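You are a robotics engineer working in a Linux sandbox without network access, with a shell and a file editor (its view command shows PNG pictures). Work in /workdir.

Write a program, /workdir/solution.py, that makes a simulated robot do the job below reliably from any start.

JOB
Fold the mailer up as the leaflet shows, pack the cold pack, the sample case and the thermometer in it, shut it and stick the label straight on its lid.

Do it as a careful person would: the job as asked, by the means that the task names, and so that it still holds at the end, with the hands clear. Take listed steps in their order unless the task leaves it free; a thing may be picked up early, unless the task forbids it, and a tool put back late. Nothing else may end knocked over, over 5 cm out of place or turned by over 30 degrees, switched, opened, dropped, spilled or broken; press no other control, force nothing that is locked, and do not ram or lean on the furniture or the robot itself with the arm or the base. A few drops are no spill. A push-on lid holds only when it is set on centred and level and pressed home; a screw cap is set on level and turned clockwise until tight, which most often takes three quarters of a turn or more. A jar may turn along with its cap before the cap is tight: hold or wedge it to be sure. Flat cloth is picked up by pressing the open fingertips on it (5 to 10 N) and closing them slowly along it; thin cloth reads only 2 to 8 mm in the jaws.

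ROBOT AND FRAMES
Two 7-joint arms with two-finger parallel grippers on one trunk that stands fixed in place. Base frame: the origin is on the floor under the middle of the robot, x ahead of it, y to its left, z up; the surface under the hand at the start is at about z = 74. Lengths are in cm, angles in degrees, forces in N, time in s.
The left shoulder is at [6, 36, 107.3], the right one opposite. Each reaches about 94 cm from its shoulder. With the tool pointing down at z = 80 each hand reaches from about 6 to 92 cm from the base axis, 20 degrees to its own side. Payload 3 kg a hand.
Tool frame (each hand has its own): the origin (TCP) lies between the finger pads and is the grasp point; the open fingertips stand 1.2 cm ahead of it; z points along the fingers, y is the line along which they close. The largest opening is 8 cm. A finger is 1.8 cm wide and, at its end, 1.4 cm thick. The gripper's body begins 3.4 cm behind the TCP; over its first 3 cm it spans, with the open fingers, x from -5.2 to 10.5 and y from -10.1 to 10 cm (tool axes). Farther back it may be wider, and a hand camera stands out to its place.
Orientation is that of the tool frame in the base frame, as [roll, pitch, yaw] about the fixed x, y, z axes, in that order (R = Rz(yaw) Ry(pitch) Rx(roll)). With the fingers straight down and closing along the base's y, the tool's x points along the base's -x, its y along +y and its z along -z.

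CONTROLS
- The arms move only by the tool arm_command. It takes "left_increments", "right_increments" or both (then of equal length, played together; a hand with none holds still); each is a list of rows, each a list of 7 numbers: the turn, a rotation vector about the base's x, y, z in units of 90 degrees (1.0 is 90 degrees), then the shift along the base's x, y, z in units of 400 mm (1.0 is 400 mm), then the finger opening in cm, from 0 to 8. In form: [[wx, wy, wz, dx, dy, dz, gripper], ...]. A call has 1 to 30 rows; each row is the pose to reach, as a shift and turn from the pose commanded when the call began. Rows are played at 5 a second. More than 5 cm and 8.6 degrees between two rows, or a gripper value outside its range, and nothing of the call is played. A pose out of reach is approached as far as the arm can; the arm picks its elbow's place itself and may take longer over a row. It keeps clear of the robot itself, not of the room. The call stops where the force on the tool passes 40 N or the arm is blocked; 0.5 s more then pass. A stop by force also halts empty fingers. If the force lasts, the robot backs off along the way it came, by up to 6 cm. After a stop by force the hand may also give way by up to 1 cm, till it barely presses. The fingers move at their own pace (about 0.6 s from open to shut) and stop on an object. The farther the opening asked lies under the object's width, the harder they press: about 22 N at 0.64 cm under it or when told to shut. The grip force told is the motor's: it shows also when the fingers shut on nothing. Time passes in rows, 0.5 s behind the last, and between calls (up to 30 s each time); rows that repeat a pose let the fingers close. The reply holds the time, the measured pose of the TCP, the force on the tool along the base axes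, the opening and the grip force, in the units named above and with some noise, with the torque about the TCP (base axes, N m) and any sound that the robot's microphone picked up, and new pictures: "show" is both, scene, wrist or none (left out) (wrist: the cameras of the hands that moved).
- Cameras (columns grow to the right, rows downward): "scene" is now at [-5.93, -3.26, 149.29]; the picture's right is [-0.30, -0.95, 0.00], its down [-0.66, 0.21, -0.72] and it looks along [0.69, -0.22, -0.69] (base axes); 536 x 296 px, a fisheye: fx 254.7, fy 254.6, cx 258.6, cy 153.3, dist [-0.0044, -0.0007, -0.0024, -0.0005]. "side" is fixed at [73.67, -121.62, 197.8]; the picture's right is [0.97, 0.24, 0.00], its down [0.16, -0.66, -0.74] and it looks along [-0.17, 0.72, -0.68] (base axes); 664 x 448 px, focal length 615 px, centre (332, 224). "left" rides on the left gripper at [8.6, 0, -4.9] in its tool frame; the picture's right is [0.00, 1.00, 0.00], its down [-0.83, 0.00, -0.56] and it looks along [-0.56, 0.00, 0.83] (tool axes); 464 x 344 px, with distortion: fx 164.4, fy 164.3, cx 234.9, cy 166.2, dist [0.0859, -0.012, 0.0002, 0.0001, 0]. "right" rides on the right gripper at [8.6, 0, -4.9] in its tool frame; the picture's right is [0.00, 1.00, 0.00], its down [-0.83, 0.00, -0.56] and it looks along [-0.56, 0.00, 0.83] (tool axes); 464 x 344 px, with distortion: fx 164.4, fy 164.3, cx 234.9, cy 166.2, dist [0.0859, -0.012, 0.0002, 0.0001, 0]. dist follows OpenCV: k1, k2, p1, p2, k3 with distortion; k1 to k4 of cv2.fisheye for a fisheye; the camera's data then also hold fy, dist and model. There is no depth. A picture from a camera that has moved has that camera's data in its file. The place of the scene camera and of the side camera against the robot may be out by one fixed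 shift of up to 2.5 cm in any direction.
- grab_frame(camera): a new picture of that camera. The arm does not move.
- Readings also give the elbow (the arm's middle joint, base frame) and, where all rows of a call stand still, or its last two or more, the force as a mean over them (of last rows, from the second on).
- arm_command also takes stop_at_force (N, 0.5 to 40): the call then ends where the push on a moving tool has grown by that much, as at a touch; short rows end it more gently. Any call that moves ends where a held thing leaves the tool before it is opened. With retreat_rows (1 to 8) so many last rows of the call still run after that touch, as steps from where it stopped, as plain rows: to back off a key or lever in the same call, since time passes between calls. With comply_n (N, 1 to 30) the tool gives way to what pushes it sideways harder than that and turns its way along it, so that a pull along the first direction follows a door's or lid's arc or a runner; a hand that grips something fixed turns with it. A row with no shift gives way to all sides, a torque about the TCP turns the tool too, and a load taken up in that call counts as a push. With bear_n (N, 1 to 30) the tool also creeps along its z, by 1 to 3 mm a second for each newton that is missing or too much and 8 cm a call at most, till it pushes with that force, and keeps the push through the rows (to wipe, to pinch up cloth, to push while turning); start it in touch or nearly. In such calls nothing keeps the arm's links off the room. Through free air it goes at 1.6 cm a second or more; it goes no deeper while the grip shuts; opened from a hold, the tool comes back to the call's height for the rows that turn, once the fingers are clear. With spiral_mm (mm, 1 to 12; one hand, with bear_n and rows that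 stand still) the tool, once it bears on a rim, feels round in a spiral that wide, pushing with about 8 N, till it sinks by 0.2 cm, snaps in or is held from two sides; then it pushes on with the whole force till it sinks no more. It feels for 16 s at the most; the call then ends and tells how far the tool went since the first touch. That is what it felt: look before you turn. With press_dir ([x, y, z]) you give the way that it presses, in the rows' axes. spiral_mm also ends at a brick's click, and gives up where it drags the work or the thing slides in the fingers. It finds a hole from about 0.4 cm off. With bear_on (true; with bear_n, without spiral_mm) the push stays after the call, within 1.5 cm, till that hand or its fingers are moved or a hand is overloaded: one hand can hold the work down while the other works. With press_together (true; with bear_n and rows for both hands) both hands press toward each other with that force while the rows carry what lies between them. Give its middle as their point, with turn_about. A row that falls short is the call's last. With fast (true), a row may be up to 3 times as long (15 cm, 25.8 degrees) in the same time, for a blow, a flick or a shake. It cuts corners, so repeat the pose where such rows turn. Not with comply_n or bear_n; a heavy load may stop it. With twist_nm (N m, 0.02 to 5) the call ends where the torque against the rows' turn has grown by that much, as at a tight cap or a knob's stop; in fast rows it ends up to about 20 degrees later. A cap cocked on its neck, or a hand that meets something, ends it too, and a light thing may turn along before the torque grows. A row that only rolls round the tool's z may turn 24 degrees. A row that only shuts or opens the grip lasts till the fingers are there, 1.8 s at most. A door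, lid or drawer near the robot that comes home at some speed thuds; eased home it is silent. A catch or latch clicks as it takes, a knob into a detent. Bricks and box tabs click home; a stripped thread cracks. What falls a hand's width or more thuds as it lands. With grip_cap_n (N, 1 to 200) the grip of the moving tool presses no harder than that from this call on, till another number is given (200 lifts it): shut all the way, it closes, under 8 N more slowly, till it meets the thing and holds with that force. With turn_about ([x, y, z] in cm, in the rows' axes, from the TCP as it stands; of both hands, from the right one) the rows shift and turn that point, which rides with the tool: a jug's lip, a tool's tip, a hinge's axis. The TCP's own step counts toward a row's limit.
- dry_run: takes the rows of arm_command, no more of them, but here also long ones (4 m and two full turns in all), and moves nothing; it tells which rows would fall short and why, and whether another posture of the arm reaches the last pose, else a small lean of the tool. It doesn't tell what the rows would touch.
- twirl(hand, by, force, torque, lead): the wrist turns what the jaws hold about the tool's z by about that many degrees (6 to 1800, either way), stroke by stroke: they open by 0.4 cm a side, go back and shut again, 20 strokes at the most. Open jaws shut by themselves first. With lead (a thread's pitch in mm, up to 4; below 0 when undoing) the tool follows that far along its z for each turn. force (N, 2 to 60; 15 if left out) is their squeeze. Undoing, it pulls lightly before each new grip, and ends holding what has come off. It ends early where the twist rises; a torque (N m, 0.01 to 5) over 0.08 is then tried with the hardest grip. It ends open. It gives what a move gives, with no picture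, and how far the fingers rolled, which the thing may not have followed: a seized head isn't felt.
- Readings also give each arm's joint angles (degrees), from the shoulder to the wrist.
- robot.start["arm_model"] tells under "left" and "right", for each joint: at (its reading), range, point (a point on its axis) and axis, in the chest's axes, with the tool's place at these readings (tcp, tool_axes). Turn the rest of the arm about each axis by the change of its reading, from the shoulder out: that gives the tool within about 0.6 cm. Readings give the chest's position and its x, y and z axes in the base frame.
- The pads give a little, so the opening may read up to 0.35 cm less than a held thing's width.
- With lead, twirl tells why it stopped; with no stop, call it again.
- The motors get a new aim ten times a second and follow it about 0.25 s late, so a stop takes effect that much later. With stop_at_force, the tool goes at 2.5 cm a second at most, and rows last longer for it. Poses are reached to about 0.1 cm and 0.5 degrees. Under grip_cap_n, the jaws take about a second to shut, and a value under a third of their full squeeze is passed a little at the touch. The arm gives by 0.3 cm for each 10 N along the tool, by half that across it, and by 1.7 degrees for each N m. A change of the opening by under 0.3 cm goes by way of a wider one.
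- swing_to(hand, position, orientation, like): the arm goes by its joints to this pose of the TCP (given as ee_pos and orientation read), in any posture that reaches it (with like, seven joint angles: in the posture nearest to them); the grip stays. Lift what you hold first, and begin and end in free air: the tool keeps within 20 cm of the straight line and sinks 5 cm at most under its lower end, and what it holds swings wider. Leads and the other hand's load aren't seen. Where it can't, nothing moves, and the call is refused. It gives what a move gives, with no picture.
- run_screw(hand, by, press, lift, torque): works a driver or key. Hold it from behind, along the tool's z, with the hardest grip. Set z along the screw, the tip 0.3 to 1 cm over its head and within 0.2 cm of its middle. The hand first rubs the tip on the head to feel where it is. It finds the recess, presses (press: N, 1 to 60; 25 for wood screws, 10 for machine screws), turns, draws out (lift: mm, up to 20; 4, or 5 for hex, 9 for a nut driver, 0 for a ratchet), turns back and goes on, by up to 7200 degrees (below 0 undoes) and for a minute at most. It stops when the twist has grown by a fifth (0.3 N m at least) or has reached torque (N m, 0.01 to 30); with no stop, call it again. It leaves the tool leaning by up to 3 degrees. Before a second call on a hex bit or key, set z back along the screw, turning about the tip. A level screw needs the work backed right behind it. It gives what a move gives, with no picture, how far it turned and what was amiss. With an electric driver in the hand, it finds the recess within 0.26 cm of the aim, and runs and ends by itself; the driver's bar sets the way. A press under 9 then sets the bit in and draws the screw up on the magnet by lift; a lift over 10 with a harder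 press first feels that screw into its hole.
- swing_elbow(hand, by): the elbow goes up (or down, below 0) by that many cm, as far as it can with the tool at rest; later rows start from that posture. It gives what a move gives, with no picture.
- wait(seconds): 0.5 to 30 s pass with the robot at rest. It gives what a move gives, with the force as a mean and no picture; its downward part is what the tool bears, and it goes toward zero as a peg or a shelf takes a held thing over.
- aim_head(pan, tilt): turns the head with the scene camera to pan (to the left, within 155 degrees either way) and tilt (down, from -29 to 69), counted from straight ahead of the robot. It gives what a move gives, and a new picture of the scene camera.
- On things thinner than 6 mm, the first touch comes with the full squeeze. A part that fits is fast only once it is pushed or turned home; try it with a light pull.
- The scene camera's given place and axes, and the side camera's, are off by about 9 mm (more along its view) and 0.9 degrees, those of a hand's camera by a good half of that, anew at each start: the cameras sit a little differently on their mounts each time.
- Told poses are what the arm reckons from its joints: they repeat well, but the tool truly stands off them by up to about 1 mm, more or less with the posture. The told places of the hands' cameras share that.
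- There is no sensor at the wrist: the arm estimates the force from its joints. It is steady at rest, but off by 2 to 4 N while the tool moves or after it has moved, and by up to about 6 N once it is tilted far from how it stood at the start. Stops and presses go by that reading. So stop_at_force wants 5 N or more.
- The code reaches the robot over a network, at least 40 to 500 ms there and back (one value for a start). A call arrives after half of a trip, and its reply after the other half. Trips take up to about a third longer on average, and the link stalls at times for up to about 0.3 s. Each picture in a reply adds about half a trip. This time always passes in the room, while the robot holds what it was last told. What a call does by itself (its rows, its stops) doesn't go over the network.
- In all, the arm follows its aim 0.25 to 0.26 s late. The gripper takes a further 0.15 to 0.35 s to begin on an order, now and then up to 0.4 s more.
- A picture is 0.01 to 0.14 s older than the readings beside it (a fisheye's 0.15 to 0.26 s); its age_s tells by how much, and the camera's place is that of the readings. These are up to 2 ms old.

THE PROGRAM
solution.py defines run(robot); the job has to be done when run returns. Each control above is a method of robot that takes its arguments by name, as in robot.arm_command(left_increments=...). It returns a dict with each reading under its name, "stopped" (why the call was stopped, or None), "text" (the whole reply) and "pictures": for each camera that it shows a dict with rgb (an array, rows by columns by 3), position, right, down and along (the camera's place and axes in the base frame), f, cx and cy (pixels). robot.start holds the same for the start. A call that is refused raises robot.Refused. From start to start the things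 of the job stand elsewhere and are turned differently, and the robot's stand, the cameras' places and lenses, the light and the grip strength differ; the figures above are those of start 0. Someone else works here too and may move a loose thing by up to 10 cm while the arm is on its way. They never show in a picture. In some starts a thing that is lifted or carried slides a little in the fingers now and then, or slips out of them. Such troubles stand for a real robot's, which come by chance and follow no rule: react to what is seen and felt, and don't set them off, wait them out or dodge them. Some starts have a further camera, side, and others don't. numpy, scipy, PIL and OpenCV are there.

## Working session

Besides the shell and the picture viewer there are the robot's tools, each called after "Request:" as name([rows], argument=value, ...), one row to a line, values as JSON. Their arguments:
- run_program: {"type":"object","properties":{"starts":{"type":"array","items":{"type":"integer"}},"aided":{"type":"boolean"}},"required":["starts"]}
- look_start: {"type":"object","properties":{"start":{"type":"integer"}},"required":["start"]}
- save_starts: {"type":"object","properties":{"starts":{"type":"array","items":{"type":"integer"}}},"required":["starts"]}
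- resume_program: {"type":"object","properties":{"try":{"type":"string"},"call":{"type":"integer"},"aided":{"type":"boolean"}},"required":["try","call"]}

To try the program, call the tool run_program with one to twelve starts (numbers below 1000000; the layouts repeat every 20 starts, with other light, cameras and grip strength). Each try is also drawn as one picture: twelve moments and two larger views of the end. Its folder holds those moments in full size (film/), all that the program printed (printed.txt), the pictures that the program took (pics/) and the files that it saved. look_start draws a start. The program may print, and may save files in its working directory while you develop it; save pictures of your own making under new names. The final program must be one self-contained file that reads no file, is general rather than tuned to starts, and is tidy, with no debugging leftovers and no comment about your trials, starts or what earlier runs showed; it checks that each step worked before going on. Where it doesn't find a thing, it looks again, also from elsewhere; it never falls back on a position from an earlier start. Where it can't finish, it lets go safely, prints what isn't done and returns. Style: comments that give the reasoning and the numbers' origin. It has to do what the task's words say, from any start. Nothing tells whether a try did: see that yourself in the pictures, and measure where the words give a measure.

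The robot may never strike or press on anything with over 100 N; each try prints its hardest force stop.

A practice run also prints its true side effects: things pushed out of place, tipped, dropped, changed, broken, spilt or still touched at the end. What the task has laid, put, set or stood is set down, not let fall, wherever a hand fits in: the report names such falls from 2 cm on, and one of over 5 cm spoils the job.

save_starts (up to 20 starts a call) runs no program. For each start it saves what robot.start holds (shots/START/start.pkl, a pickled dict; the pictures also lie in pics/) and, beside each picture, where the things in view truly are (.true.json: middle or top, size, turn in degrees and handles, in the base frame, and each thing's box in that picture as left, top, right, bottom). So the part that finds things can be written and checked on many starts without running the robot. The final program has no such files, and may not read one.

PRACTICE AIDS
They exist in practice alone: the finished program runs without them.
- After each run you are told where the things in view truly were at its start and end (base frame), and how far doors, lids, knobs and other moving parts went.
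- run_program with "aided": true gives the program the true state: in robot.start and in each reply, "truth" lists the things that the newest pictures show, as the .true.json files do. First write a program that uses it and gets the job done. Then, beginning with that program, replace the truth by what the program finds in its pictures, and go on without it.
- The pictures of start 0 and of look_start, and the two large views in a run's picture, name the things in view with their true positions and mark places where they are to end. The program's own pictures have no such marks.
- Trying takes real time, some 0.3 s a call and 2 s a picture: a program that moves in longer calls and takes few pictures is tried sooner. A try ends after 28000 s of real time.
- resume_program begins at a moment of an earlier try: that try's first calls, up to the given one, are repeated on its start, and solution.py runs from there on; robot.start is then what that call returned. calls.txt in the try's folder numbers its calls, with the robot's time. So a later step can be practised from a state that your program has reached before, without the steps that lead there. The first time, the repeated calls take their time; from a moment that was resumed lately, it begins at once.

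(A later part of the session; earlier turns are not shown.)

```bash
cd /workdir; cat src/p6_fold.py
```

```text
# ------------------------------------------------------------------------------------- folding
# Measured on the card: a crease bent to some angle springs back to 0.58 * (angle - 14), so each
# panel is bent well past where it has to stay. The mailer weighs 2 N and a crease takes about
# 5 N, so one hand always holds the mailer while the other one folds.

FRONT_PEAK = 122   # bent farther, the pinching hand's body would meet the floor


class Folder(Scene):
    """Turns the flat blank into an open box."""

    def __init__(self, rig):
        super().__init__(rig)
        self.holder = None   # the hand that pinches the mailer

    def watch(self, hand, *unsure):
        """Looks at the mailer from above that hand's side; if that is no good, from elsewhere."""
        s, held = SIGN[hand], self.box
        for azimuth, pitch, distance in ((115, -15, 36), (100, -5, 42), (140, -5, 42)):
            view = self.rig.look_at(hand, self.box.point([0, 2, 4]) - 3 * s * Y, -s * azimuth, pitch, distance)
            if self.see_box(view, *unsure):
                break
        else:
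            raise Failed('the mailer is not clearly in sight')
        if self.holder:   # a pinch places it more exactly than a picture does
            if apart(held, self.box) > 1.2:
                raise Failed('the mailer has slipped in the fingers')
            self.box = held

    def check(self, hand, **least):
        """Makes sure that creases have kept at least these angles."""
        least = {name.replace('_', ' '): angle for name, angle in least.items()}
        self.watch(hand, *least)
        for name, angle in least.items():
            if self.folds[name] < angle:
                raise Failed(f'the {name} panel stands at {self.folds[name]:.0f} degrees only')

    def approach(self, hand, hover):
        """Brings a hand to hover(box); the other camera checks that the mailer is still there."""
        self.watch(OTHER[hand])
        for _ in range(3):
            box = self.box
            self.rig.move(hand, hover(box))
            self.watch(OTHER[hand])
            if apart(box, self.box) < 1.5:
                return self.box
        raise Failed('the mailer does not lie still')

    def pinch(self, hand, pose, thickness):
        self.rig.grip(hand, 0)
        self.rig.move(hand, pose, step=0.3)
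        if abs(self.rig.opening(hand) - thickness) > 0.15:
            raise Failed(f'the fingers hold {self.rig.opening(hand)} cm, not the wall')
        self.let_go()
        self.holder = hand

    def take_front(self, hand, side=None):
        """Pinches the front wall, taking over from the other hand if that one holds it."""
        if self.holder == hand:
            return
        rig, side = self.rig, side or hand
        rig.swing(hand, front_pose(self.box, side, 80, 0, 17))
        if not self.holder:
            self.approach(hand, lambda box: front_pose(box, side, 75, 8, 10))
        rest = self.folds['front']
        angle = rest if self.holder else np.clip(rest + 5, 68, 90)

        def at(*args):
            return front_pose(self.box, side, *args)
        slant = 2.7 * sind(angle - rest)   # 2.7 cm of the wall lie aslant in the jaws
        astride = Pose(at(rest).tip - slant / 2 * self.box.R[:, 1], at(angle).R, 4 + slant)
        rig.move(hand, astride._replace(tip=astride.tip - 5 * astride.R[:, 2]), astride)
        rig.grip(hand, max(slant, 1))
        if rest < 58 and self.folds['back'] < 30:
            # A wall that leans so far is caught too high up. It is creased till it rests at about
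            # the jaws' own slope, and then they slide down it.
            rig.move(hand, at(angle, 0, 4.2), step=0.3, rest=2)
            rig.move(hand, *[at(a, 0, 4.2) for a in (85, 105, FRONT_PEAK, 105, 85, angle)], turn=4)
            rig.grip(hand, 0.9)
            rig.move(hand, at(angle, 0.9, 3.4), step=0.2)
        self.pinch(hand, at(angle), CARD)
        self.folds['front'] = angle

    def let_go(self):
        if self.holder:
            hand, self.holder = self.holder, None
            self.rig.grip(hand, 4)
            self.rig.draw_back(hand, 6)
            self.rig.rise(hand, 16)

    def tilt_front(self, angle):
        self.rig.move(self.holder, front_pose(self.box, self.holder, angle, 0, 3.5), turn=4)
        self.folds['front'] = angle

    def carry(self, places):
        """Slides the pinched mailer along some places, with the pinched end just off the table."""
        if not places:
            return
        grasp = self.rig.aim[self.holder]
        tip, R = self.box.local(grasp.tip), self.box.R.T @ grasp.R
        frames = [self.box] + [Frame(*place) for place in places]
        self.rig.home(OTHER[self.holder])
        self.box = frames[-1]
        self.rig.move(self.holder, *[frame.pose(tip + 0.45 * Z, R) for frame in frames],
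                      self.box.pose(tip, R), step=0.8, turn=2.5)

    def hold_for(self, hand, step):
        """Has a hand hold the mailer by its front wall where there is room for a step."""
        self.take_front(hand)
        self.carry(self.way(self.box.place(), step))
        self.watch(OTHER[hand])

    def drag_blank(self):
        """Draws the flat blank along under a fingertip till there is room before its front wall."""
        for _ in range(6):
            if self.crowding(self.box.place(), ROOM['front wall']) < 1:
                return
            R = axes(180, -90, 15)
            box = self.approach('right', lambda box: Pose(box.point([0, 5, 5]), R, 0))
            stroke = 2 * (self.roomy(box.place(), ROOM['front wall'], 12) - box.place())   # half is slip
            stroke *= min(1, 8 / (np.linalg.norm(stroke) + 0.01))
            self.rig.press('right', Pose(box.point([0, 5, 1.1]) - stroke / 4, R, 0), 3)
            self.rig.shift('right', stroke, step=0.3)
            self.rig.rise('right', 12)
            self.box = Frame(*box.place() + stroke / 2)
            self.watch('left')
        raise Failed('there is no room before the front wall')

    def lift_front_wall(self):
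        """The back of a finger, just clear of the table, pushes on the wall's edge and rubs it up."""
        rig = self.rig
        self.drag_blank()
        lifter = 'left' if self.box.R[1, 1] < -0.7 else 'right'
        side = 'right' if self.box.R[1, 0] * SIGN[lifter] < 0 else 'left'   # its camera points outward
        s, R = SIGN[side], rot(X, -3) @ mirrored(side, 0)   # the finger's pushing edge is its lowest
        rig.swing(lifter, self.box.pose([8 * s, -13, 16], R))
        box = self.approach(lifter, lambda box: box.pose([2.4 * s, -14, 6], R))

        def finger(v, z):   # as it rises, it leans away from the other hand
            return box.pose([2.4 * s, v - FINGER, z], rot(Y, s * np.interp(z, [1, 5], [0, 6])) @ R)

        def stroke(first, last, z, push):
            """Tells whether the wall still bore on the finger at the end."""
            rig.trim(lifter, finger(-13.2, z))
            free = rig.force(lifter)

            def bears(force):
                return (free - rig.force(lifter)) @ box.R[:, 1] > force
            for v in np.arange(-12.5, -10.3, 0.15):
                rig.move(lifter, finger(v, z), step=0.1)
                if bears(push):
                    break
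            arc = [finger(v + 6.15 * (cosd(first) - cosd(a)), z + 6.1 * (sind(a) - sind(first)))
                   for a in np.linspace(first, last, 12)]
            rig.move(lifter, *arc[1:], step=0.3)
            held = bears(4)
            rig.move(lifter, *arc[-2:1:-2], finger(-13.4, z + 1))
            return held
        # The edge is 3 mm high, so the table's height is felt: beside the wall, or else on the floor.
        on_table = finger(-13.2, 0).tip[0] > self.edge + 1
        if not on_table:
            rig.move(lifter, finger(-3.2, 6))
        rig.move(lifter, finger(-13.2, 0.6) if on_table else finger(-3.2, 0.9))
        felt = rig.touch(lifter, 1.2)
        if felt is None:
            raise Failed('the fingers did not meet the table')
        if not on_table:
            rig.move(lifter, finger(-3.2, 4), finger(-13.2, 4))
        rig.move(lifter, finger(-13.2, felt + 0.3))
        leaning = rot(X, -13) @ mirrored(side, 180, 180, 28)
        rig.swing(OTHER[lifter], box.pose([-12 * s, 3, 16], leaning))
        rig.press(OTHER[lifter], box.pose([-2.6 * s, 1.5, low_corner(leaning) + 0.7], leaning), 20)
        # At first the finger has only the edge's 3 mm to hold on to. A short stroke leaves the
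        # wall at 12 degrees, so that the finger reaches under the edge for the long one.
        for push in (8, 6, 9):
            if stroke(0, 40, felt + 0.02 - CARD * (not on_table), push):
                break
        stroke(12, 88, 0.5, 6)
        rig.rise(lifter, 10)
        rig.rise(OTHER[lifter], 14)
        rig.home(OTHER[lifter])
        self.folds['front'] = 40
        self.check(OTHER[lifter], front=28)
        if lifter == 'left':
            rig.home(lifter)

    def fold_back_wall(self):
        """With the lid held down, the floor is swung up and over by its front wall, and back."""
        rig = self.rig
        if abs(wrap(self.box.yaw - WORK_PLACE[2])) > 140:   # too far round for one turn of the wrist
            self.take_front('right', 'left')
            self.carry([place for place in self.way(self.box.place(), 'back wall') if place[2] < -170])
            self.let_go()
            self.folds['front'] = 62
        self.hold_for('right', 'back wall')
        box, leaning = self.box, rot(X, -10) @ axes(180, 180, 25)
        rig.press('left', box.pose([-4, 18.5, low_corner(leaning) + 0.7], leaning), 11)

        def stand(*angles):
            rig.move('right', *[front_pose(box.hinged(HALF_DEPTH, -a, CARD / 2), 'right',
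                                           np.interp(a, [0, 30, 80, 137], [75, 60, 10, -22]))
                                for a in np.linspace(*angles)])
        stand(0, 102, 21)   # past upright, the floor's foot no longer slides away
        rig.move('left', box.pose([-5, 19.5, 4], leaning), box.pose([-29, 21, 15], leaning))
        stand(102, 138, 8)
        stand(138, 0, 26)
        for angle in (100, FRONT_PEAK, 100, 80):   # the front wall was bent back on the way: crease it again
            self.tilt_front(angle)
        rig.move('left', box.pose([-28, 0, 20], leaning))
        self.folds['back'] = 60
        self.check('left', back=48)

    def fold_ears(self, hand, peak_angle, upright=False):
        """Bends both ears of one side in; 130 degrees leave them at 68, and 170 at 88."""
        self.tilt_front(90 if upright else 70)
        for wall in ('front', 'back'):
            name, slope = f'{hand} {wall} ear', 88 if upright else min(self.folds[wall], 75)

            def at(*args):
                return ear_pose(self.box, hand, wall, slope, *args)
            if upright:
                way_in = [at(55, 0.5, 6, 9), at(55, 0.5, 4, 4), at(55, 0.5)]
            elif wall == 'back':   # from the side, under the leaning lid
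                way_in = [at(0, 1, 7, 11), at(0, 1.3, 5, 5), at(0, 1.3, 2.5, 0.6), at(0, 1.3, 0, 0.4)]
            else:
                way_in = [at(0, 1, 0, 11), at(0, 1)]
            self.rig.move(hand, *way_in)
            self.rig.move(hand, *map(at, np.linspace(55 * upright, peak_angle, 18)), step=1)
            end = 75 if upright else 60
            self.rig.move(hand, *map(at, np.linspace(peak_angle - 10, end, 7)), at(end, 0, 3, 2), at(end, 0, 7, 8))
            self.folds[name] = 0.58 * (peak_angle - 14)
        self.rig.move(hand, self.box.pose([24 * SIGN[hand], -5, 18], mirrored(hand, -40)))
        self.check(hand, **{f'{hand}_{wall}_ear': self.folds[name] - 12 for wall in ('front', 'back')})

    def scoop_flap(self, hand, front):
        """The holder tips the mailer back, a finger gets under the side flap and creases it up."""
        rig, box, holder = self.rig, self.box, self.holder

        def tipped(*angles):
            return [front_pose(box.hinged(HALF_DEPTH, -a), holder, front, 0, 3.6 if a else 3.5) for a in angles]

        def at(*args, **kwargs):
            return scoop_pose(box, hand, *args, **kwargs)
        self.tilt_front(front)
        rig.move(hand, at(0, 0, 2.6, 14))
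        rig.move(holder, *tipped(7, 14, 21))
        rig.move(hand, at(0, 0, 2.6, 6, -3.8), at(0, 0, 1, 3.3, -3.8), at(0, 0, -0.1, 3.3, -3.8), step=1.5)
        rig.together({holder: tipped(14, 7, 0), hand: [at(13, 17, v=-4.2), at(13, 20), at(13, 24)]}, step=0.7)
        rig.move(hand, *[at(*slopes, overlap=2.2) for slopes in
                         ((25, 45), (40, 65), (55, 85), (72, 108), (86, 125))], step=1)
        rig.move(hand, at(60, 90), at(45, 60), at(35, 40), at(35, 40, 3), at(35, 40, 3, 7))
        self.folds.update({f'{hand} outer': 35, f'{hand} top': 5})
        self.check(hand, **{f'{hand}_outer': 24})

    def roll_flap(self, hand):
        """Rolls the inner wall over the ears and pinches both walls till its tabs click home."""
        rig, box, s = self.rig, self.box, SIGN[hand]
        rig.move(hand, roll_pose(box, hand, 40, 45, 25, 4.8, 3, 7), roll_pose(box, hand, 40, 45, 25, 4.8, 2))
        rig.move(hand, *[roll_pose(box, hand, *stage) for stage in ROLL], step=0.6, turn=3)
        z = box.local(rig.pose(hand).tip)[2]
        for u, grip in ((9.3, 2.3), (9.5, 0)):
            rig.move(hand, box.pose([u * s, 0, z], axes(-90), grip), rest=3)
        for lean in (4, 8, 4, 0, 12, 6, 0):   # rocking the wall outward lifts the tabs into their slots
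            rig.move(hand, box.pose([(10.45 - rig.opening(hand) / 2) * s, 0, z + 0.1],
                                    mirrored(hand, -90, 0, lean)), turn=1, rest=1)
            if lean == 0 and rig.opening(hand) < 1.1:
                break
        thickness = rig.opening(hand)
        rig.grip(hand, thickness + 0.35)
        rig.shift(hand, -0.7 * Z, step=0.3)
        rig.touch(hand, 1.5, 12)   # the hand's body presses on the wall's top, and the tabs home
        rig.grip(hand, 2.5)
        rig.rise(hand, 12)
        self.folds.update({f'{hand} outer': 90, f'{hand} top': 83, f'{hand} inner': 97, 'back': 88,
                           f'{hand} front ear': 90, f'{hand} back ear': 90})
        if not 0.7 < thickness < 1.1:   # two walls and an ear
            raise Failed(f'the {hand} wall is {thickness} cm thick and so not locked')

    def fold_left_ears(self):
        self.hold_for('right', 'left flap')
        self.fold_ears('left', 170)

    def raise_left_flap(self):
        self.hold_for('right', 'left flap')
        self.scoop_flap('left', 80)

    def bend_right_ears(self):
        """Only part of the way in, where a push on their corners stands both walls up."""
        self.hold_for('left', 'right ears')
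        self.fold_ears('right', 130)

    def lock_left_side(self):
        """The flap only goes over the ears with both walls upright: the right hand keeps them so."""
        self.hold_for('left', 'left roll')
        self.tilt_front(90)
        rig, box, slope = self.rig, self.box, self.folds['back']
        rig.move('right', *[both_ears_pose(box, 'right', slope, up) for up in (9, 0.8)], rest=2)
        rig.move('right', *[both_ears_pose(box, 'right', a, -0.1) for a in (slope, 70, 78, 84, 89)], step=0.25)
        rig.move('right', both_ears_pose(box, 'right', 90, -0.5), step=0.1)
        self.let_go()
        self.folds['back'] = 90
        self.check('left', back=80, front=78, left_outer=28)
        self.roll_flap('left')
        rig.draw_back('right', 12)
        self.check('left', left_outer=80, back=78)

    def fold_right_ears(self):
        self.hold_for('left', 'right flap')
        self.fold_ears('right', 171, upright=True)

    def raise_right_flap(self):
        self.hold_for('left', 'right flap')
        self.scoop_flap('right', 90)

    def lock_right_side(self):
        self.hold_for('left', 'right flap')
        self.roll_flap('right')
        self.carry(self.way(self.box.place(), 'box'))
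        self.let_go()
        self.check('right', right_outer=80)
```

```bash
cd /workdir; cat src/p0_geo.py src/p1_model.py src/p2_vision.py
```

```text
"""Fold a roll-end mailer, pack it, shut it and label it, with two arms and their hand cameras.

Lengths are in cm, angles in degrees, forces in N. Most poses are written in the mailer's own
frame: u to its right, v to its back (the lid's side), z up from the table, with the origin under
the middle of its floor. Azimuths in that frame: 0 right, 90 back, 180 left, -90 front.
"""
import itertools
from collections import namedtuple

import cv2
import numpy as np
from scipy.optimize import least_squares
from scipy.spatial.transform import Rotation

# ------------------------------------------------------------------------------------ geometry

HANDS = ('left', 'right')
OTHER = {'left': 'right', 'right': 'left'}
SIGN = {'left': -1, 'right': 1}   # the sign of u on that hand's side
TABLE_Z = 74.0                    # from the task's text
TIP = 1.2                         # the fingertips stand this far ahead of the TCP
FINGER = 1.4                      # a fingertip's thickness
HALF_WIDTH = 0.875                # half of its width
X, Y, Z = np.eye(3)

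Pose = namedtuple('Pose', 'tip R grip')   # the point between the fingertips, tool axes, opening


class Failed(Exception):
    """A step did not work. It may be tried again after a fresh look."""


def sind(a):
    return np.sin(np.radians(a))


def cosd(a):
    return np.cos(np.radians(a))


def unit(a):
    return np.array([cosd(a), sind(a)])


def wrap(a, period=360):
    return (a + period / 2) % period - period / 2


def rot(axis, angle):
    x, y, z = axis
    k = np.array([[0, -z, y], [z, 0, -x], [-y, x, 0]])
    return np.eye(3) + sind(angle) * k + (1 - cosd(angle)) * k @ k


def turn_between(a, b):
    """The rotation vector (degrees) that takes axes a to axes b."""
    return Rotation.from_matrix(b @ a.T).as_rotvec(degrees=True)


def axes(camera, toward=0.0, lean=0.0):
    """Tool axes: fingers down, camera at one azimuth, the hand leaning toward another."""
    return rot([-sind(toward), cosd(toward), 0], lean) @ rot(Z, camera) @ np.diag([1., -1, -1])


def mirrored(hand, camera, toward=0.0, lean=0.0):
    """axes() as written for the right hand, mirrored for the left one."""
    if hand == 'left':
        camera, toward = 180 - camera, 180 - toward
    return axes(camera, toward, lean)


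def low_corner(R):
    """How far the lowest corner of the shut fingertips lies under their middle."""
    return HALF_WIDTH * abs(R[2, 0]) + FINGER * abs(R[2, 1])


class Frame:
    """A thing's own frame, given in the robot's base frame."""

    def __init__(self, x, y, yaw, z=TABLE_Z):
        self.origin = np.array([x, y, z], float)
        self.yaw = float(yaw)
        self.R = rot(Z, yaw)

    def place(self):
        return np.array([*self.origin[:2], self.yaw])

    def point(self, p):
        return self.origin + np.asarray(p, float) @ self.R.T

    def local(self, p):
        return (np.asarray(p, float) - self.origin) @ self.R

    def pose(self, tip, R, grip=0.0):
        return Pose(self.point(tip), self.R @ R, grip)

    def hinged(self, v, angle, z=0.0):
        """This frame turned about the line along u through (v, z); above 0 its back goes up."""
        frame = Frame(0, 0, self.yaw)
        frame.R = self.R @ rot(X, angle)
        frame.origin = self.point([0, v, z]) - frame.R @ [0, v, z]
        return frame


BASE = Frame(0, 0, 0)


# ---------------------------------------------------------------------- the things and their sizes
# All sizes were measured in hand-camera pictures of the things.

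CARD = 0.3          # the card's thickness; creases turn about its middle
HALF_DEPTH = 6.4    # from the middle of the floor to the front and back creases
LID = 12.45         # from the lid's hinge to the tuck's crease
TUCK = 5.85
LID_TOP = 6.5       # the shut lid's height
ITEMS = {'cold pack': (5.0, 9.0, 1.8), 'sample case': (5.2, 10.0, 2.0), 'thermometer': (3.2, 7.0, 1.6)}
LABEL = (7.0, 9.5, 0.02)
LABEL_Z = TABLE_Z + 7.5   # the top of the feeder


def rect(u0, u1, v0, v1):
    return np.array([(u0, v0), (u1, v0), (u1, v1), (u0, v1)], float)


FEEDER = rect(-6, 6, -2.3, 9.5)   # in the label's frame; the label's front end hangs over it


def blank_panels():
    """name: (parent, a point of the crease, its axis, outline in the flat blank)."""
    ear = np.array([(10, 6.65), (16, 6.65), (16, 10.9), (13.6, 12.2), (10, 12.5)])
    wing = np.array([(9.17, 13), (10.6, 13.4), (12.4, 14.9), (13.9, 17), (14.65, 19.1), (14.55, 22.65),
                     (9.17, 24.6)])
    inner = np.array([(17.3, -6.1), (23.5, -5.8), (23.5, 5.8), (17.3, 6.1)])
    tuck = np.array([(-8.8, 25.15), (8.8, 25.15), (8.6, 29.7), (7.2, 30.9), (-7.2, 30.9), (-8.6, 29.7)])
    panels = {'floor': (None, 0 * X, X, rect(-10.3, 10.3, -6.4, 6.4)),
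              'front': ('floor', -6.4 * Y, -X, rect(-10, 10, -12.65, -6.4)),
              'back': ('floor', 6.4 * Y, X, rect(-10, 10, 6.4, 12.7)),
              'lid': ('back', 12.7 * Y, X, rect(-9.17, 9.17, 12.7, 25.15)),
              'tuck': ('lid', 25.15 * Y, X, tuck)}
    for side, s in SIGN.items():
        for name, parent, u, outline in (
                ('front ear', 'front', 10, ear * [1, -1]), ('back ear', 'back', 10, ear),
                ('outer', 'floor', 10.3, rect(10.3, 16.63, -6.4, 6.4)),
                ('top', side + ' outer', 16.63, rect(16.63, 17.3, -6.1, 6.1)),
                ('inner', side + ' top', 17.3, inner), ('wing', 'lid', 9.17, wing)):
            panels[f'{side} {name}'] = (parent, s * u * X, -s * Y, outline * [s, 1])
    return panels


PANELS = blank_panels()


def slab(outline, height):
    return np.array([(u, v, z) for z in (0, height) for u, v in outline])


SLABS = {name: slab(panel[3], CARD) for name, panel in PANELS.items()}


def mailer_shape(folds):
    """The corners of each panel, for creases folded by these angles."""
    placed = {None: (np.eye(3), np.zeros(3))}
    for name, (parent, point, axis, _) in PANELS.items():
        R, shift = placed[parent]
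        turned = R @ rot(axis, folds[name]) if folds.get(name) else R
        placed[name] = turned, shift + (R - turned) @ (point + Z * CARD / 2)
    return [SLABS[name] @ placed[name][0].T + placed[name][1] for name in PANELS]


def block_shape(size):
    return [slab(rect(-size[0] / 2, size[0] / 2, -size[1] / 2, size[1] / 2), size[2])]


def hand_shape(opening):
    """Fingers, body and camera as blocks in tool axes, from the fingertips (task text)."""
    def block(x0, x1, y0, y1, near, far):
        return slab(rect(x0, x1, y0, y1), near - far) - near * Z
    half = opening / 2
    blocks = [block(-2, 2, -10.1, 10.1, 4.6, 7), block(-5.2, 3.2, -10.3, 10.3, 7, 14),
              block(3, 11.3, -2.1, 2.1, 6.9, 11.6)]
    for s in (-1, 1):
        blocks += [block(-0.9, 0.9, s * half, s * (half + 1.5), 0, 2),
                   np.r_[block(-0.9, 0.9, s * half, s * (half + 1.5), 1, 2),
                         block(-1.1, 1.1, s * half, s * (half + 2.7), 3.6, 4.8)]]
    return blocks


# -------------------------------------------------------------------------------------- seeing

CAMERA_AT = np.array([8.6, 0, -4.9])        # a hand camera in tool axes, from the task's text
CAMERA_ALONG = np.array([-0.56, 0, 0.83])


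def ramp(x, zero, one):
    return np.clip((x - zero) / (one - zero), 0, 1)


def sample(image, pixels):
    pixels = pixels.astype(np.float32)
    return cv2.remap(image, pixels[..., 0], pixels[..., 1], cv2.INTER_LINEAR)


def fill(size, parts):
    """The mask that convex parts cover, each given by the pixels of its corners."""
    mask = np.zeros(size, np.uint8)
    for corners in parts:
        cv2.fillConvexPoly(mask, cv2.convexHull((corners * 8).astype(np.int32)), 1, shift=3)
    return mask


class View:
    """One hand-camera picture, undistorted, with the robot's own parts masked."""

    def __init__(self, picture, hand, rig):
        self.hand = hand
        self.focal = np.array([picture['f'], picture.get('fy', picture['f'])])
        self.centre = np.array([picture['cx'], picture['cy']])
        self.told = (np.array([picture[k] for k in ('right', 'down', 'along')]),
                     np.array(picture['position'], float))
        self.set_mount(rig.mount[hand])
        matrix = np.vstack([np.c_[np.diag(self.focal), self.centre], Z])
        rgb = cv2.undistort(np.asarray(picture['rgb'], np.float32), matrix,
                            np.array(picture.get('dist', [0] * 5), float))
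        self.rgb = cv2.GaussianBlur(rgb, (0, 0), 0.9)
        self.size = rgb.shape[:2]
        hidden = fill(self.size, self.pixels([p for p in rig.shape() if self.depth(p).min() > 1]))
        hidden |= rgb.max(2) == 0
        hidden[[0, -1]] = hidden[:, [0, -1]] = 1
        self.clear = 1 - cv2.dilate(hidden, np.ones((11, 11))).astype(np.float32)
        self.set_cast(rig.cast[hand])

    def set_mount(self, mount):
        """Corrects the told camera by a shift and a turn in its own axes."""
        R, position = self.told
        self.R = Rotation.from_rotvec(mount[3:], degrees=True).as_matrix() @ R
        self.position = position + mount[:3] @ R

    def tints(self):
        """log(red / green), log(green / blue) and log(green); the 6 calms the noise of the dark."""
        r, g, b = np.log(self.rgb + 6).transpose(2, 0, 1)
        return np.dstack([r - g, g - b, g])

    def set_cast(self, cast):
        """Rates each pixel (0 to 1) for each material, by its tints against the table top's.

        Measured that way, whatever the light and camera: card (0.33, 0.15), white paper
        (0.17, -0.15), the cold pack (-0.33, -0.47) and the sample case (0.72, 0.7).
        """
        red, warm, light = (self.tints() - cast).astype(np.float32).transpose(2, 0, 1)
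        orange = ramp(red, 0.48, 0.58) * ramp(warm, 0.2, 0.35)
        card = ramp(red, 0.1, 0.24) * ramp(red + 0.5 * warm, 0.14, 0.27) * (1 - orange)
        blue = ramp(red, -0.08, -0.2) * ramp(warm, -0.15, -0.3)
        grey = ramp(red, 0.05, 0.12) * ramp(warm, 0.02, -0.05) * (1 - card)
        dark = ramp(light, -0.7, -1.0) * (1 - card) * (1 - orange) * (1 - blue)
        table = ramp(red, 0.12, 0.05) * (1 - blue) * (1 - dark)
        # The items are printed on and shiny, so their outlines are told by what they are not.
        item = cv2.morphologyEx(1 - table, cv2.MORPH_CLOSE, np.ones((3, 3)))
        item *= 1 - cv2.dilate(cv2.erode(card, np.ones((7, 7))), np.ones((11, 11)))
        self.rating = {'card': card, 'table': table, 'item': item, 'cold pack': blue, 'sample case': orange,
                       'thermometer': item * (1 - blue) * (1 - orange),
                       'paper': grey * ramp(light, -0.35, -0.05), 'feeder': ramp(light, -0.3, -0.6)}
        self.votes = {name: ((2 * rating - 1) * self.clear)[::2, ::2] for name, rating in self.rating.items()}

    def depth(self, points):
        return (points - self.position) @ self.R[2]

    def project(self, points):
        seen = (points - self.position) @ self.R.T
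        return seen[..., :2] / np.maximum(seen[..., 2:], 1) * self.focal + self.centre

    def pixels(self, shape, frame=None):
        points = np.concatenate(shape)
        pixels = self.project(points if frame is None else frame.point(points))
        ends = list(itertools.accumulate(map(len, shape)))
        return [pixels[a:b] for a, b in zip([0] + ends, ends)]

    def cover(self, material, shape, frame):
        """How many more of the pixels that a shape would cover show the material than do not."""
        votes = self.votes[material]
        return votes[fill(votes.shape, [p / 2 for p in self.pixels(shape, frame)]) > 0].sum()

    def outline(self, parts):
        """Points along the parts' joint outline: (corner, next corner, share of the way), normals."""
        corners = np.concatenate(parts)
        spots, first = [], 0
        for part in parts:
            hull = first + cv2.convexHull(part.astype(np.float32), returnPoints=False).ravel()
            first += len(part)
            for a, b in zip(hull, np.roll(hull, -1)):
                count = min(int(np.linalg.norm(corners[b] - corners[a]) / 3), 300)
                spots += [(a, b, (k + 0.5) / count) for k in range(count)]
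        spots = np.reshape(spots, (-1, 3))
        along = corners[spots[:, 1].astype(int)] - corners[spots[:, 0].astype(int)]
        normals = along[:, ::-1] * [1, -1] / np.linalg.norm(along, axis=1, keepdims=True)
        if len(spots):
            across = on_outline(corners, spots)[:, None] + normals[:, None] * np.c_[[-3, 2, 4]]
            keep = ((sample(fill(self.size, parts), across[:, 1:]).max(1) == 0)
                    & (sample(self.clear, across).min(1) > 0.9))
            spots, normals = spots[keep], normals[keep]
        return spots, normals

    def edges(self, points, normals, material, reach):
        """How far along each normal the material really ends (pixels), and where it does so."""
        steps = np.arange(-reach - 3, reach + 3.1, 0.5)
        across = points[:, None] + normals[:, None] * steps[:, None]
        rating, rgb = sample(self.rating[material], across), sample(self.rgb, across)
        drop = (rating[:, :-12] - rating[:, 12:]) * sample(self.clear, across)[:, 6:-6]
        slope = np.linalg.norm(rgb[:, 7:-5] - rgb[:, 5:-7], axis=2)
        steps = steps[6:-6]
        score = np.maximum(drop, 0) ** 2 * slope
        best = np.argmax(np.sqrt(score) * (1 - 0.5 * (steps / reach) ** 2), 1)
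        weight = score ** 2 * (np.abs(steps - steps[best, None]) <= 1.5) + 1e-9
        return weight @ steps / weight.sum(1), drop[np.arange(len(best)), best] > 0.4


def on_outline(corners, spots):
    a, b = corners[spots[:, 0].astype(int)], corners[spots[:, 1].astype(int)]
    return a + spots[:, 2:] * (b - a)


def fit_outline(views, material, draw, guess, spread, reaches=(9, 6, 4, 3)):
    """Adjusts numbers till the outlines that draw() makes of them lie on the pictures' edges.

    spread tells how far each number may be off its guess. Returns the numbers, and the share of
    the outline that lies within 2 pixels of an edge.
    """
    values = guess = np.array(guess, float)
    share = 0
    for reach in reaches:
        matches, total = [], 0
        for k, (view, parts) in enumerate(zip(views, draw(values))):
            spots, normals = view.outline(parts)
            total += len(spots)
            if len(spots):
                points = on_outline(np.concatenate(parts), spots)
                offset, found = view.edges(points, normals, material, reach)
                matches.append((k, spots[found], normals[found],
                                ((points * normals).sum(1) + offset)[found]))
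        if sum(len(match[1]) for match in matches) < 8:
            return guess, 0

        def misses(values):
            corners = [np.concatenate(parts) for parts in draw(values)]
            return np.concatenate([(on_outline(corners[k], spots) * normals).sum(1) - edge
                                   for k, spots, normals, edge in matches])

        def cost(values):   # Cauchy's loss on the edges, since some of them are false ones
            miss, scale = misses(values), reach / 3
            return np.r_[np.sign(miss) * scale * np.sqrt(np.log1p((miss / scale) ** 2)),
                         2 * (values - guess) / spread]
        values = least_squares(cost, values, x_scale=spread, max_nfev=12).x
        share = np.sum(np.abs(misses(values)) < 2) / total
    return values, share


def search(view, material, shape, places, z=TABLE_Z, step=2.0):
    """The (x, y, yaw) at which a shape covers most of its material, starting from some places."""
    def score(place):
        return view.cover(material, shape, Frame(*place, z))

    def climb(place):
        for size in (step, step / 2, step / 4):
            for _ in range(10):
                best = max((place + np.multiply(move, size) for move in
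                            itertools.product((0, -1, 1), (0, -1, 1), (0, -4, 4))), key=score)
                if np.array_equal(best, place):
                    break
                place = best
        return place
    return max(map(climb, sorted(map(np.array, places), key=score)[-3:]), key=score)


def around(place, reach, step, turns):
    shifts = np.arange(-reach, reach + 0.01, step)
    return [place + np.array(move) for move in itertools.product(shifts, shifts, turns)]
```

```bash
cd /workdir; cat src/p4_scene.py src/p5_poses.py
```

```text
# ------------------------------------------------------------------------------- what is where

GRID = np.stack(np.meshgrid(np.arange(10., 95), np.arange(-60., 65), TABLE_Z, indexing='ij'), -1)[:, :, 0]
GRID_X, GRID_Y = GRID[..., 0], GRID[..., 1]
WORK_PLACE = np.array([48, -3, -90])   # both arms reach the mailer well here, with its front to them

# What the card and the hands sweep in each step (mailer's frame), from their sizes and poses.
FLAPS = [rect(-23.5, 23.5, -6.4, 6.4), rect(-16, 16, -9, 17)]
FLAT = [rect(-23.5, 23.5, -6.4, 6.4), rect(-16, 16, -12.7, 23), rect(-9, 9, 23, 31)]
ROOM = {'front wall': [rect(-4, 4, -20.5, 0)],
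        'back wall': FLAT + [rect(-23.5, 23.5, 0, 14)],
        'left flap': FLAPS + [rect(-43, 0, -8, 4)],
        'right ears': FLAPS + [rect(0, 29, -17, 0), rect(0, 32, 0, 20)],
        'left roll': FLAPS + [rect(-42, 27, -6, 6)],
        'right flap': [rect(0, 30, -13, 17), rect(0, 36, -9, 5)],
        'box': [rect(-47, 14, -8, 17)]}


def from_above(views, material, height=0):
    """A material's mean rating at each centimetre of a level plane."""
    total, count = 0, 0.1
    for view in views:
        pixels = view.project(GRID + height * Z)
        total = total + sample(view.rating[material] * view.clear, pixels)
        count = count + sample(view.clear, pixels)
    return total / count


def peak(image, width):
    """Where a grid's mean over a square of this width stands out most, and that mean."""
    mean, surround = (cv2.blur(image.astype(np.float32), (k, k)).ravel() for k in (width, width + 10))
    best = np.argmax(mean - surround / 2)
    return GRID.reshape(-1, 3)[best] * [1, 1, 0], mean[best]


def distance_to(points, frame, rects):
    """How far each point lies outside some rectangles, seen from above; below 0 inside one."""
    local, rects = frame.local(points)[..., None, :2], np.array(rects)
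    outside = np.maximum(rects[:, 0] - local, local - rects[:, 2])
    return (np.linalg.norm(np.maximum(outside, 0), axis=-1) + np.minimum(outside.max(-1), 0)).min(-1)


def footprint(name):
    return [block_shape(ITEMS[name])[0][:4, :2]]


def apart(a, b, period=360):
    """How much two frames differ; 5 degrees count as 1 cm."""
    return np.linalg.norm(a.origin - b.origin) + abs(wrap(a.yaw - b.yaw, period)) / 5


def fit_block(view, material, size, frame, reach):
    """The frame of a block that lies within reach of where it is expected, and how well it fits."""
    shape, z = block_shape(size), frame.origin[2]
    place = search(view, material, shape, around(frame.place(), reach, 2, range(-90, 90, 30)), z, 1)
    place, share = fit_outline([view], material, lambda place: [view.pixels(shape, Frame(*place, z))],
                               place, np.array([1, 1, 10]), (5, 4, 3))
    return Frame(*place, z), share


class Scene:
    """What the pictures have shown of the table and the things on it."""

    def __init__(self, rig):
        self.rig = rig
        self.edge = self.leaflet = None   # x of the table's front edge and of the leaflet's foot
        self.wall = self.leaflet_end = None   # y of the room's wall and of the leaflet's left end
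        self.box = self.label = None
        self.folds = {name: 0.0 for name in PANELS if name != 'floor'}
        self.items = {}                   # those that still lie on the table

    def calibrate(self, hand):
        """Finds the flat blank, and from four sights of it how the camera sits on its mount."""
        rig, s, blank = self.rig, SIGN[hand], mailer_shape({})
        overview = rig.look_at(hand, BASE.point([48, -10 * s, 0]), 180, 30, 48)
        tints = sample(overview.tints(), overview.project(GRID))[(abs(GRID_X - 52) < 13) & (abs(GRID_Y) < 40)]
        green = (abs(tints[:, 0] + 0.085) < 0.165) & (tints[:, 1] > -0.1)
        if not green.any():
            raise Failed('the table top is not in sight')
        rig.cast[hand] = np.median(tints[green], 0)
        overview.set_cast(rig.cast[hand])
        place = search(overview, 'card', blank, around([45, 0, 0], 15, 5, range(0, 360, 20)))
        views = [overview] + [rig.look_at(hand, Frame(*place).point(6 * Y), 180 + s * turn, pitch, 35)
                              for turn, pitch in ((-40, 10), (90, 15), (160, 5))]
        rig.home(hand)

        def draw(values):
            for view in views:
                view.set_mount(values[3:])
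            return [view.pixels(blank, Frame(*values[:3])) for view in views]
        spread = np.array([3, 3, 5, 0.5, 0.5, 0.5, 0.6, 0.6, 0.6])   # the mount's is in the task's text
        values, share = fit_outline(views, 'card', draw, np.r_[place, np.zeros(6)], spread, (12, 9, 6, 4, 3))
        if share < 0.8:
            raise Failed('the flat mailer is not clearly in sight')
        self.box, rig.mount[hand] = Frame(*values[:3]), values[3:]
        return views

    def survey(self):
        for hand in HANDS:
            self.rig.home(hand)
        views = self.calibrate('right') + self.calibrate('left')
        views.append(self.rig.look_at('left', BASE.point([46, 30, 0]), 180, 30, 42))
        top = (from_above(views, 'table') > 0.5).astype(np.uint8)
        top = cv2.morphologyEx(top, cv2.MORPH_OPEN, np.ones((5, 5))) > 0
        self.edge = np.quantile(np.where(top, GRID_X, 99).min(0)[top.any(0)], 0.3) - 0.5
        self.wall = np.median(np.where(top, GRID_Y, -99).max(1)[top.any(1)]) + 0.5
        paper = (from_above(views, 'item') > 0.4) & (GRID_X > self.edge + 40)
        self.leaflet = np.quantile(np.where(paper, GRID_X, 99).min(0)[abs(GRID_Y[0]) < 13], 0.3) - 0.5
        past_foot = (abs(GRID_X - self.leaflet - 4) < 2) & (GRID_Y > 0)
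        self.leaflet_end = np.where(top & past_foot, GRID_Y, self.wall).min()
        for name in ITEMS:
            self.find_item(name, views)
        self.find_label(views)
        for hand in HANDS:
            self.rig.home(hand)

    def table_top(self, margin):
        """The grid's part that is this far from the table's edge, the wall and the leaflet."""
        beside = (GRID_Y > self.leaflet_end + margin) & (GRID_X < self.leaflet + 12 - margin)
        return ((GRID_X > self.edge + margin) & (GRID_Y < self.wall - margin)
                & (beside | (GRID_X < self.leaflet - margin)))

    def find_item(self, name, views=()):
        """Searches the table for an item, in given pictures and then in new ones from other places."""
        free = self.table_top(2) & (GRID_Y > self.box.origin[1] - 12)
        for other, frame in self.items.items():
            if other != name:
                free &= distance_to(GRID, frame, footprint(other)) > 1
        for spot in [None] * bool(views) + [(46, 30), (38, 36), (60, 28), (46, 5)]:
            if spot:
                views = [self.rig.look_at('left', BASE.point([*spot, 0]), 180, 30, 38)]
            place, rating = peak(from_above(views, name, ITEMS[name][2]) * free, 3)
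            view = max(views, key=lambda view: view.cover('item', block_shape((3, 3, 2)), Frame(*place)))
            frame, share = fit_block(view, 'item', ITEMS[name], Frame(*place), 2)
            if rating > 0.5 and share > 0.5:
                self.items[name] = frame
                return
        raise Failed(f'the {name} is not in sight')

    def see_item(self, name, view):
        frame, share = fit_block(view, 'item', ITEMS[name], self.items[name], 2)
        if share > 0.5:
            self.items[name] = frame
        else:
            self.find_item(name)

    def find_label(self, views):
        """The label is the white patch over the dark feeder; its free end points away from that."""
        feeder = from_above(views, 'feeder') * (GRID_X > self.edge + 2) * (abs(GRID_Y + 32) < 20)
        place, _ = peak(feeder, 11)
        near = np.hypot(GRID_X - place[0], GRID_Y - place[1]) < 13
        place, _ = peak(from_above(views, 'paper', LABEL_Z - TABLE_Z) * near, 7)
        self.label = Frame(*place, LABEL_Z)
        view = self.see_label()
        turned = Frame(*self.label.place() + [0, 0, 180], LABEL_Z)
        self.label = max(self.label, turned, key=lambda frame: view.cover('feeder', [slab(FEEDER, 0)], frame))

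    def see_label(self):
        for azimuth, pitch, distance in ((180, 30, 24), (225, 15, 28), (150, 10, 32)):
            view = self.rig.look_at('right', self.label.origin, azimuth, pitch, distance)
            frame, share = fit_block(view, 'paper', LABEL, self.label, 4)
            if share > 0.7:
                self.label = frame
                return view
        raise Failed('the label is not in sight on its feeder')

    def fit_box(self, view, place, unsure):
        """Fits the mailer's place and all its folds; the unsure ones may be far off."""
        folds = dict(self.folds)
        for name in unsure:
            folds[name] += max(range(-120, 41, 10), key=lambda by: view.cover(
                'card', mailer_shape({**folds, name: folds[name] + by}), Frame(*place)) - 0.3 * abs(by)
                if folds[name] + by > -10 else -np.inf)

        def draw(values):
            return [view.pixels(mailer_shape(dict(zip(folds, values[3:]))), Frame(*values[:3]))]
        spread = np.array([1, 1, 3] + [10 if name in unsure else 3 for name in folds])
        return fit_outline([view], 'card', draw, [*place, *folds.values()], spread)

    def see_box(self, view, *unsure):
        values, share = self.fit_box(view, self.box.place(), unsure)
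        if share < 0.9:   # someone may have moved it
            place = search(view, 'card', mailer_shape(self.folds), around(self.box.place(), 10, 5, (-25, 0, 25)))
            values, share = max((values, share), self.fit_box(view, place, unsure), key=lambda fit: fit[1])
        if share > 0.8:
            self.box, self.folds = Frame(*values[:3]), dict(zip(self.folds, values[3:]))
        return share > 0.8

    def crowding(self, place, rects):
        """By how much the rectangles would come nearer than 1.5 cm to what stands on the table."""
        frame = Frame(*place)
        corners = frame.point(slab(np.concatenate(rects), 0))
        rim = np.concatenate([np.linspace(a, b, 5) for a, b in zip(FEEDER, np.roll(FEEDER, 1, 0))])
        gaps = [distance_to(self.label.point(slab(rim, 0)), frame, rects).min(),
                self.leaflet - corners[:, 0].max(), self.wall - corners[:, 1].max(),
                frame.point(3 * Y)[0] - self.edge - 10]   # its weight stays well on the table
        return np.maximum(0, 1.5 - np.array(gaps)).sum()

    def roomy(self, place, rects, reach):
        return min(around(place, reach, 1, [0]),
                   key=lambda near: 20 * self.crowding(near, rects) + np.linalg.norm((near - place) * [2, 1, 0]))

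    def way(self, start, step):
        """Places that lead the mailer to one with room for a step; none if it has room already."""
        start = np.r_[start[:2], wrap(start[2] + 130) - 130]   # the way round that the wrist allows
        goal = self.roomy(WORK_PLACE, ROOM[step], 22)
        if self.crowding(start, ROOM[step]) < 0.5 and np.all(abs(start - goal) < [4, 5, 5]):
            return []
        places = [start]
        for left in range(int(np.max(abs(goal - start) / [3, 3, 8])) + 1, 1, -1):
            places.append(self.roomy(places[-1] + (goal - places[-1]) / left,
                                     FLAT if step == 'back wall' else FLAPS, 6 * (step != 'box')))
        return places[1:] + [goal]


# ------------------------------------------------------------------ where the hands meet the card
# Fingertips and card grip each other too well to slide, so each pose follows one spot of a panel
# round its crease. The hands' turns and leans keep their wide bodies off the lid and each other.

def front_pose(box, side, angle, grip=0, height=3.55):
    """Pinching the front wall near one end, where it leaves room for the other hand."""
    return box.pose([7 * SIGN[side], -HALF_DEPTH - height * cosd(angle), CARD / 2 + height * sind(angle)],
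                    rot(X, 90 - angle) @ mirrored(side, 0, 0, 8), grip)


def side_pose(box, hand, grip=0, back=0):
    """Pinching a locked side wall, ahead of where the lid's wing comes down."""
    R = axes(-90, -90, 10)
    return box.pose([9.97 * SIGN[hand], -3.6, 4.4] - back * R[:, 2], R, grip)


# (wall, is it upright): the opening, then rows of the ear's angle and the hand's axes there.
# Opened wide, one finger pushes while the hand's body stays away from the lid.
EAR_HANDS = {
    ('front', False): (0, [(0, -20, -40, 18), (40, -20, -20, 16), (90, -20, 0, 10), (130, -20, 0, 8)]),
    ('back', False): (8, [(40, -52, -45, 23), (90, -62, -45, 23), (130, -75, -45, 20)]),
    ('front', True): (8, [(40, -70, -20, 14), (90, -75, -10, 12), (130, -85, 20, 10), (170, -85, 50, 12)]),
    ('back', True): (8, [(40, -52, -45, 23), (90, -62, -50, 23), (130, -80, -65, 24), (170, -102, -78, 24)])}


def ear_pose(box, hand, wall, slope, angle, gap=0, out=0, up=0):
    """A finger behind an ear, 4.6 cm from its crease, on a wall that stands at this slope."""
    s, end, upright = SIGN[hand], 1 if wall == 'back' else -1, slope > 80
    grip, table = EAR_HANDS[wall, upright]
    angles, *columns = zip(*table)
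    R = mirrored(hand, *(np.interp(angle, angles, column) for column in columns))
    height = 3.55
    if wall == 'back' and not upright:   # that wall leans far back, and gives way to the push
        slope -= np.interp(angle, [110, 170], [0, 9])
        height = np.interp(angle, [0, 40, 90], [4.7, 3.9, 3.5])
    inward = np.array([0, -end * sind(slope), cosd(slope)])
    normal, along = inward * cosd(angle) - s * X * sind(angle), s * X * cosd(angle) + inward * sind(angle)
    half = FINGER / 2 if grip else FINGER
    stand_off = (slab(rect(-HALF_WIDTH, HALF_WIDTH, -half, half), -1.7) @ R.T @ normal).max()
    crease = [(10 + out) * s, end * (HALF_DEPTH + height * cosd(slope)), CARD / 2 + up + height * sind(slope)]
    finger = crease + 4.6 * along - (stand_off + CARD / 2 + gap) * normal
    return box.pose(finger - s * (grip / 2 + FINGER - half) * R[:, 1], R, grip)


def both_ears_pose(box, hand, slope, up=0):
    """A fingertip on the cut corner of each of two ears that are folded in by 68 degrees."""
    inward, height = 4.75 * sind(68), 5.25
    return box.pose([SIGN[hand] * (10 + 4.75 * cosd(68)), height * cosd(slope) + inward * (1 - sind(slope)),
                     CARD / 2 + height * sind(slope) + inward * cosd(slope) + up],
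                    mirrored(hand, -14, 0, 30), 1.2)


def flap_point(outer, inner, along):
    """(u, z) on the outside of a side's inner wall, with its two walls at these slopes."""
    crease = [10.3, CARD / 2] + 6.33 * unit(outer) + 0.67 * unit((outer + inner) / 2)
    return crease + along * unit(inner) + CARD / 2 * unit(inner - 90)


def scoop_pose(box, hand, outer, inner, out=0, up=0, v=-4.5, overlap=1.7):
    """The end of a side flap lying on the pad of the lower finger of a leaning, open hand."""
    lean = 35
    u, z = flap_point(outer, inner, 6.3) - overlap * unit(max(inner, 90 - lean)) - 4 * unit(-lean)
    return box.pose([(u + out) * SIGN[hand], v, z + up], mirrored(hand, -90, 0, lean), 8)


def roll_pose(box, hand, outer, inner, lean, along, out=0, up=0):
    """One finger rolls the inner wall over; from half way on the other one backs the outer wall."""
    over = flap_point(outer, inner, along - FINGER)
    grip = 4 if inner < 160 else (10.45 - over[0]) / cosd(lean)
    if inner < 90 - lean:      # the flap's end lies on the finger's back
        pad = flap_point(outer, inner, 6.2) - (6.2 - along) * unit(90 - lean) + FINGER * unit(-lean)
    elif inner < 180 - lean:   # the tip's outer edge pushes
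        pad = flap_point(outer, inner, along) + FINGER * unit(-lean)
    else:                      # its inner edge pushes
        pad = over
    u, z = pad + grip / 2 * unit(-lean)
    return box.pose([(u + out) * SIGN[hand], 0, z + up], mirrored(hand, -90, 0, lean), grip)


# The slopes of the outer and inner wall, the hand's lean and the fingertip's place on the wall.
ROLL = [(45, 65, 30, 4.8), (55, 90, 35, 4.4), (75, 120, 35, 4.4), (88, 145, 35, 4.4), (90, 165, 35, 4.4),
        (90, 180, 35, 4.4), (90, 200, 28, 4.4), (90, 215, 12, 5), (90, 225, 4, 5.5), (90, 238, 0, 5.7)]


def lid_edge_pose(box, hand, u, v, grip):
    """A nearly level hand astride the side of the open lid; v counts from the lid's plane."""
    return box.hinged(HALF_DEPTH, -2).pose([u * SIGN[hand], HALF_DEPTH + v, 13.25],
                                           mirrored(hand, 180, 0, 76), grip)


def wing_pose(box, hand, angle, gap=0, out=0):
    """The front finger pushes a wing round; past 90 degrees the other one backs the lid."""
    lever = 4.5 if angle <= 90 else 3.1
    u, v = [9.37, 0] + lever * unit(-angle) + CARD / 2 * unit(90 - angle)
    pad = v + gap + FINGER * (angle <= 90) - np.interp(angle, [0, 15, 90], [0, 1.1, 0])
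    grip = 4 if angle <= 90 else 0.5 - pad
    return lid_edge_pose(box, hand, u + out, pad + grip / 2, grip)


def tuck_point(lid, tuck, along, off=0):
    """(v, z) on the tuck, with the lid open by one angle and the tuck folded by the other."""
    return [6.62, 6.45] + LID * unit(180 - lid) + along * unit(180 - lid + tuck) + off * unit(90 - lid + tuck)


def tuck_pinch_pose(box, lid, tuck, grip=0, along=1.7):
    return box.pose([5, *tuck_point(lid, tuck, along)], rot(X, 90 - lid + tuck) @ axes(0), grip)


def tuck_push_pose(box, lid, tuck, gap=0):
    """The back of the left hand's finger on the tuck: first on its edge, then on its face."""
    slope = lid - tuck
    forward, outward = np.interp(slope, [-80, -20], [14, 0]), np.interp(slope, [-45, -10], [20, 0])
    if slope > 0:
        v, z = tuck_point(lid, tuck, TUCK, CARD / 2) + [0.45, gap]
    else:
        v, z = tuck_point(lid, tuck, 4, CARD / 2 + gap) - FINGER * unit(forward)
    return box.pose([0, v, z + HALF_WIDTH * sind(outward)], rot(X, forward) @ axes(180, 180, outward))
```

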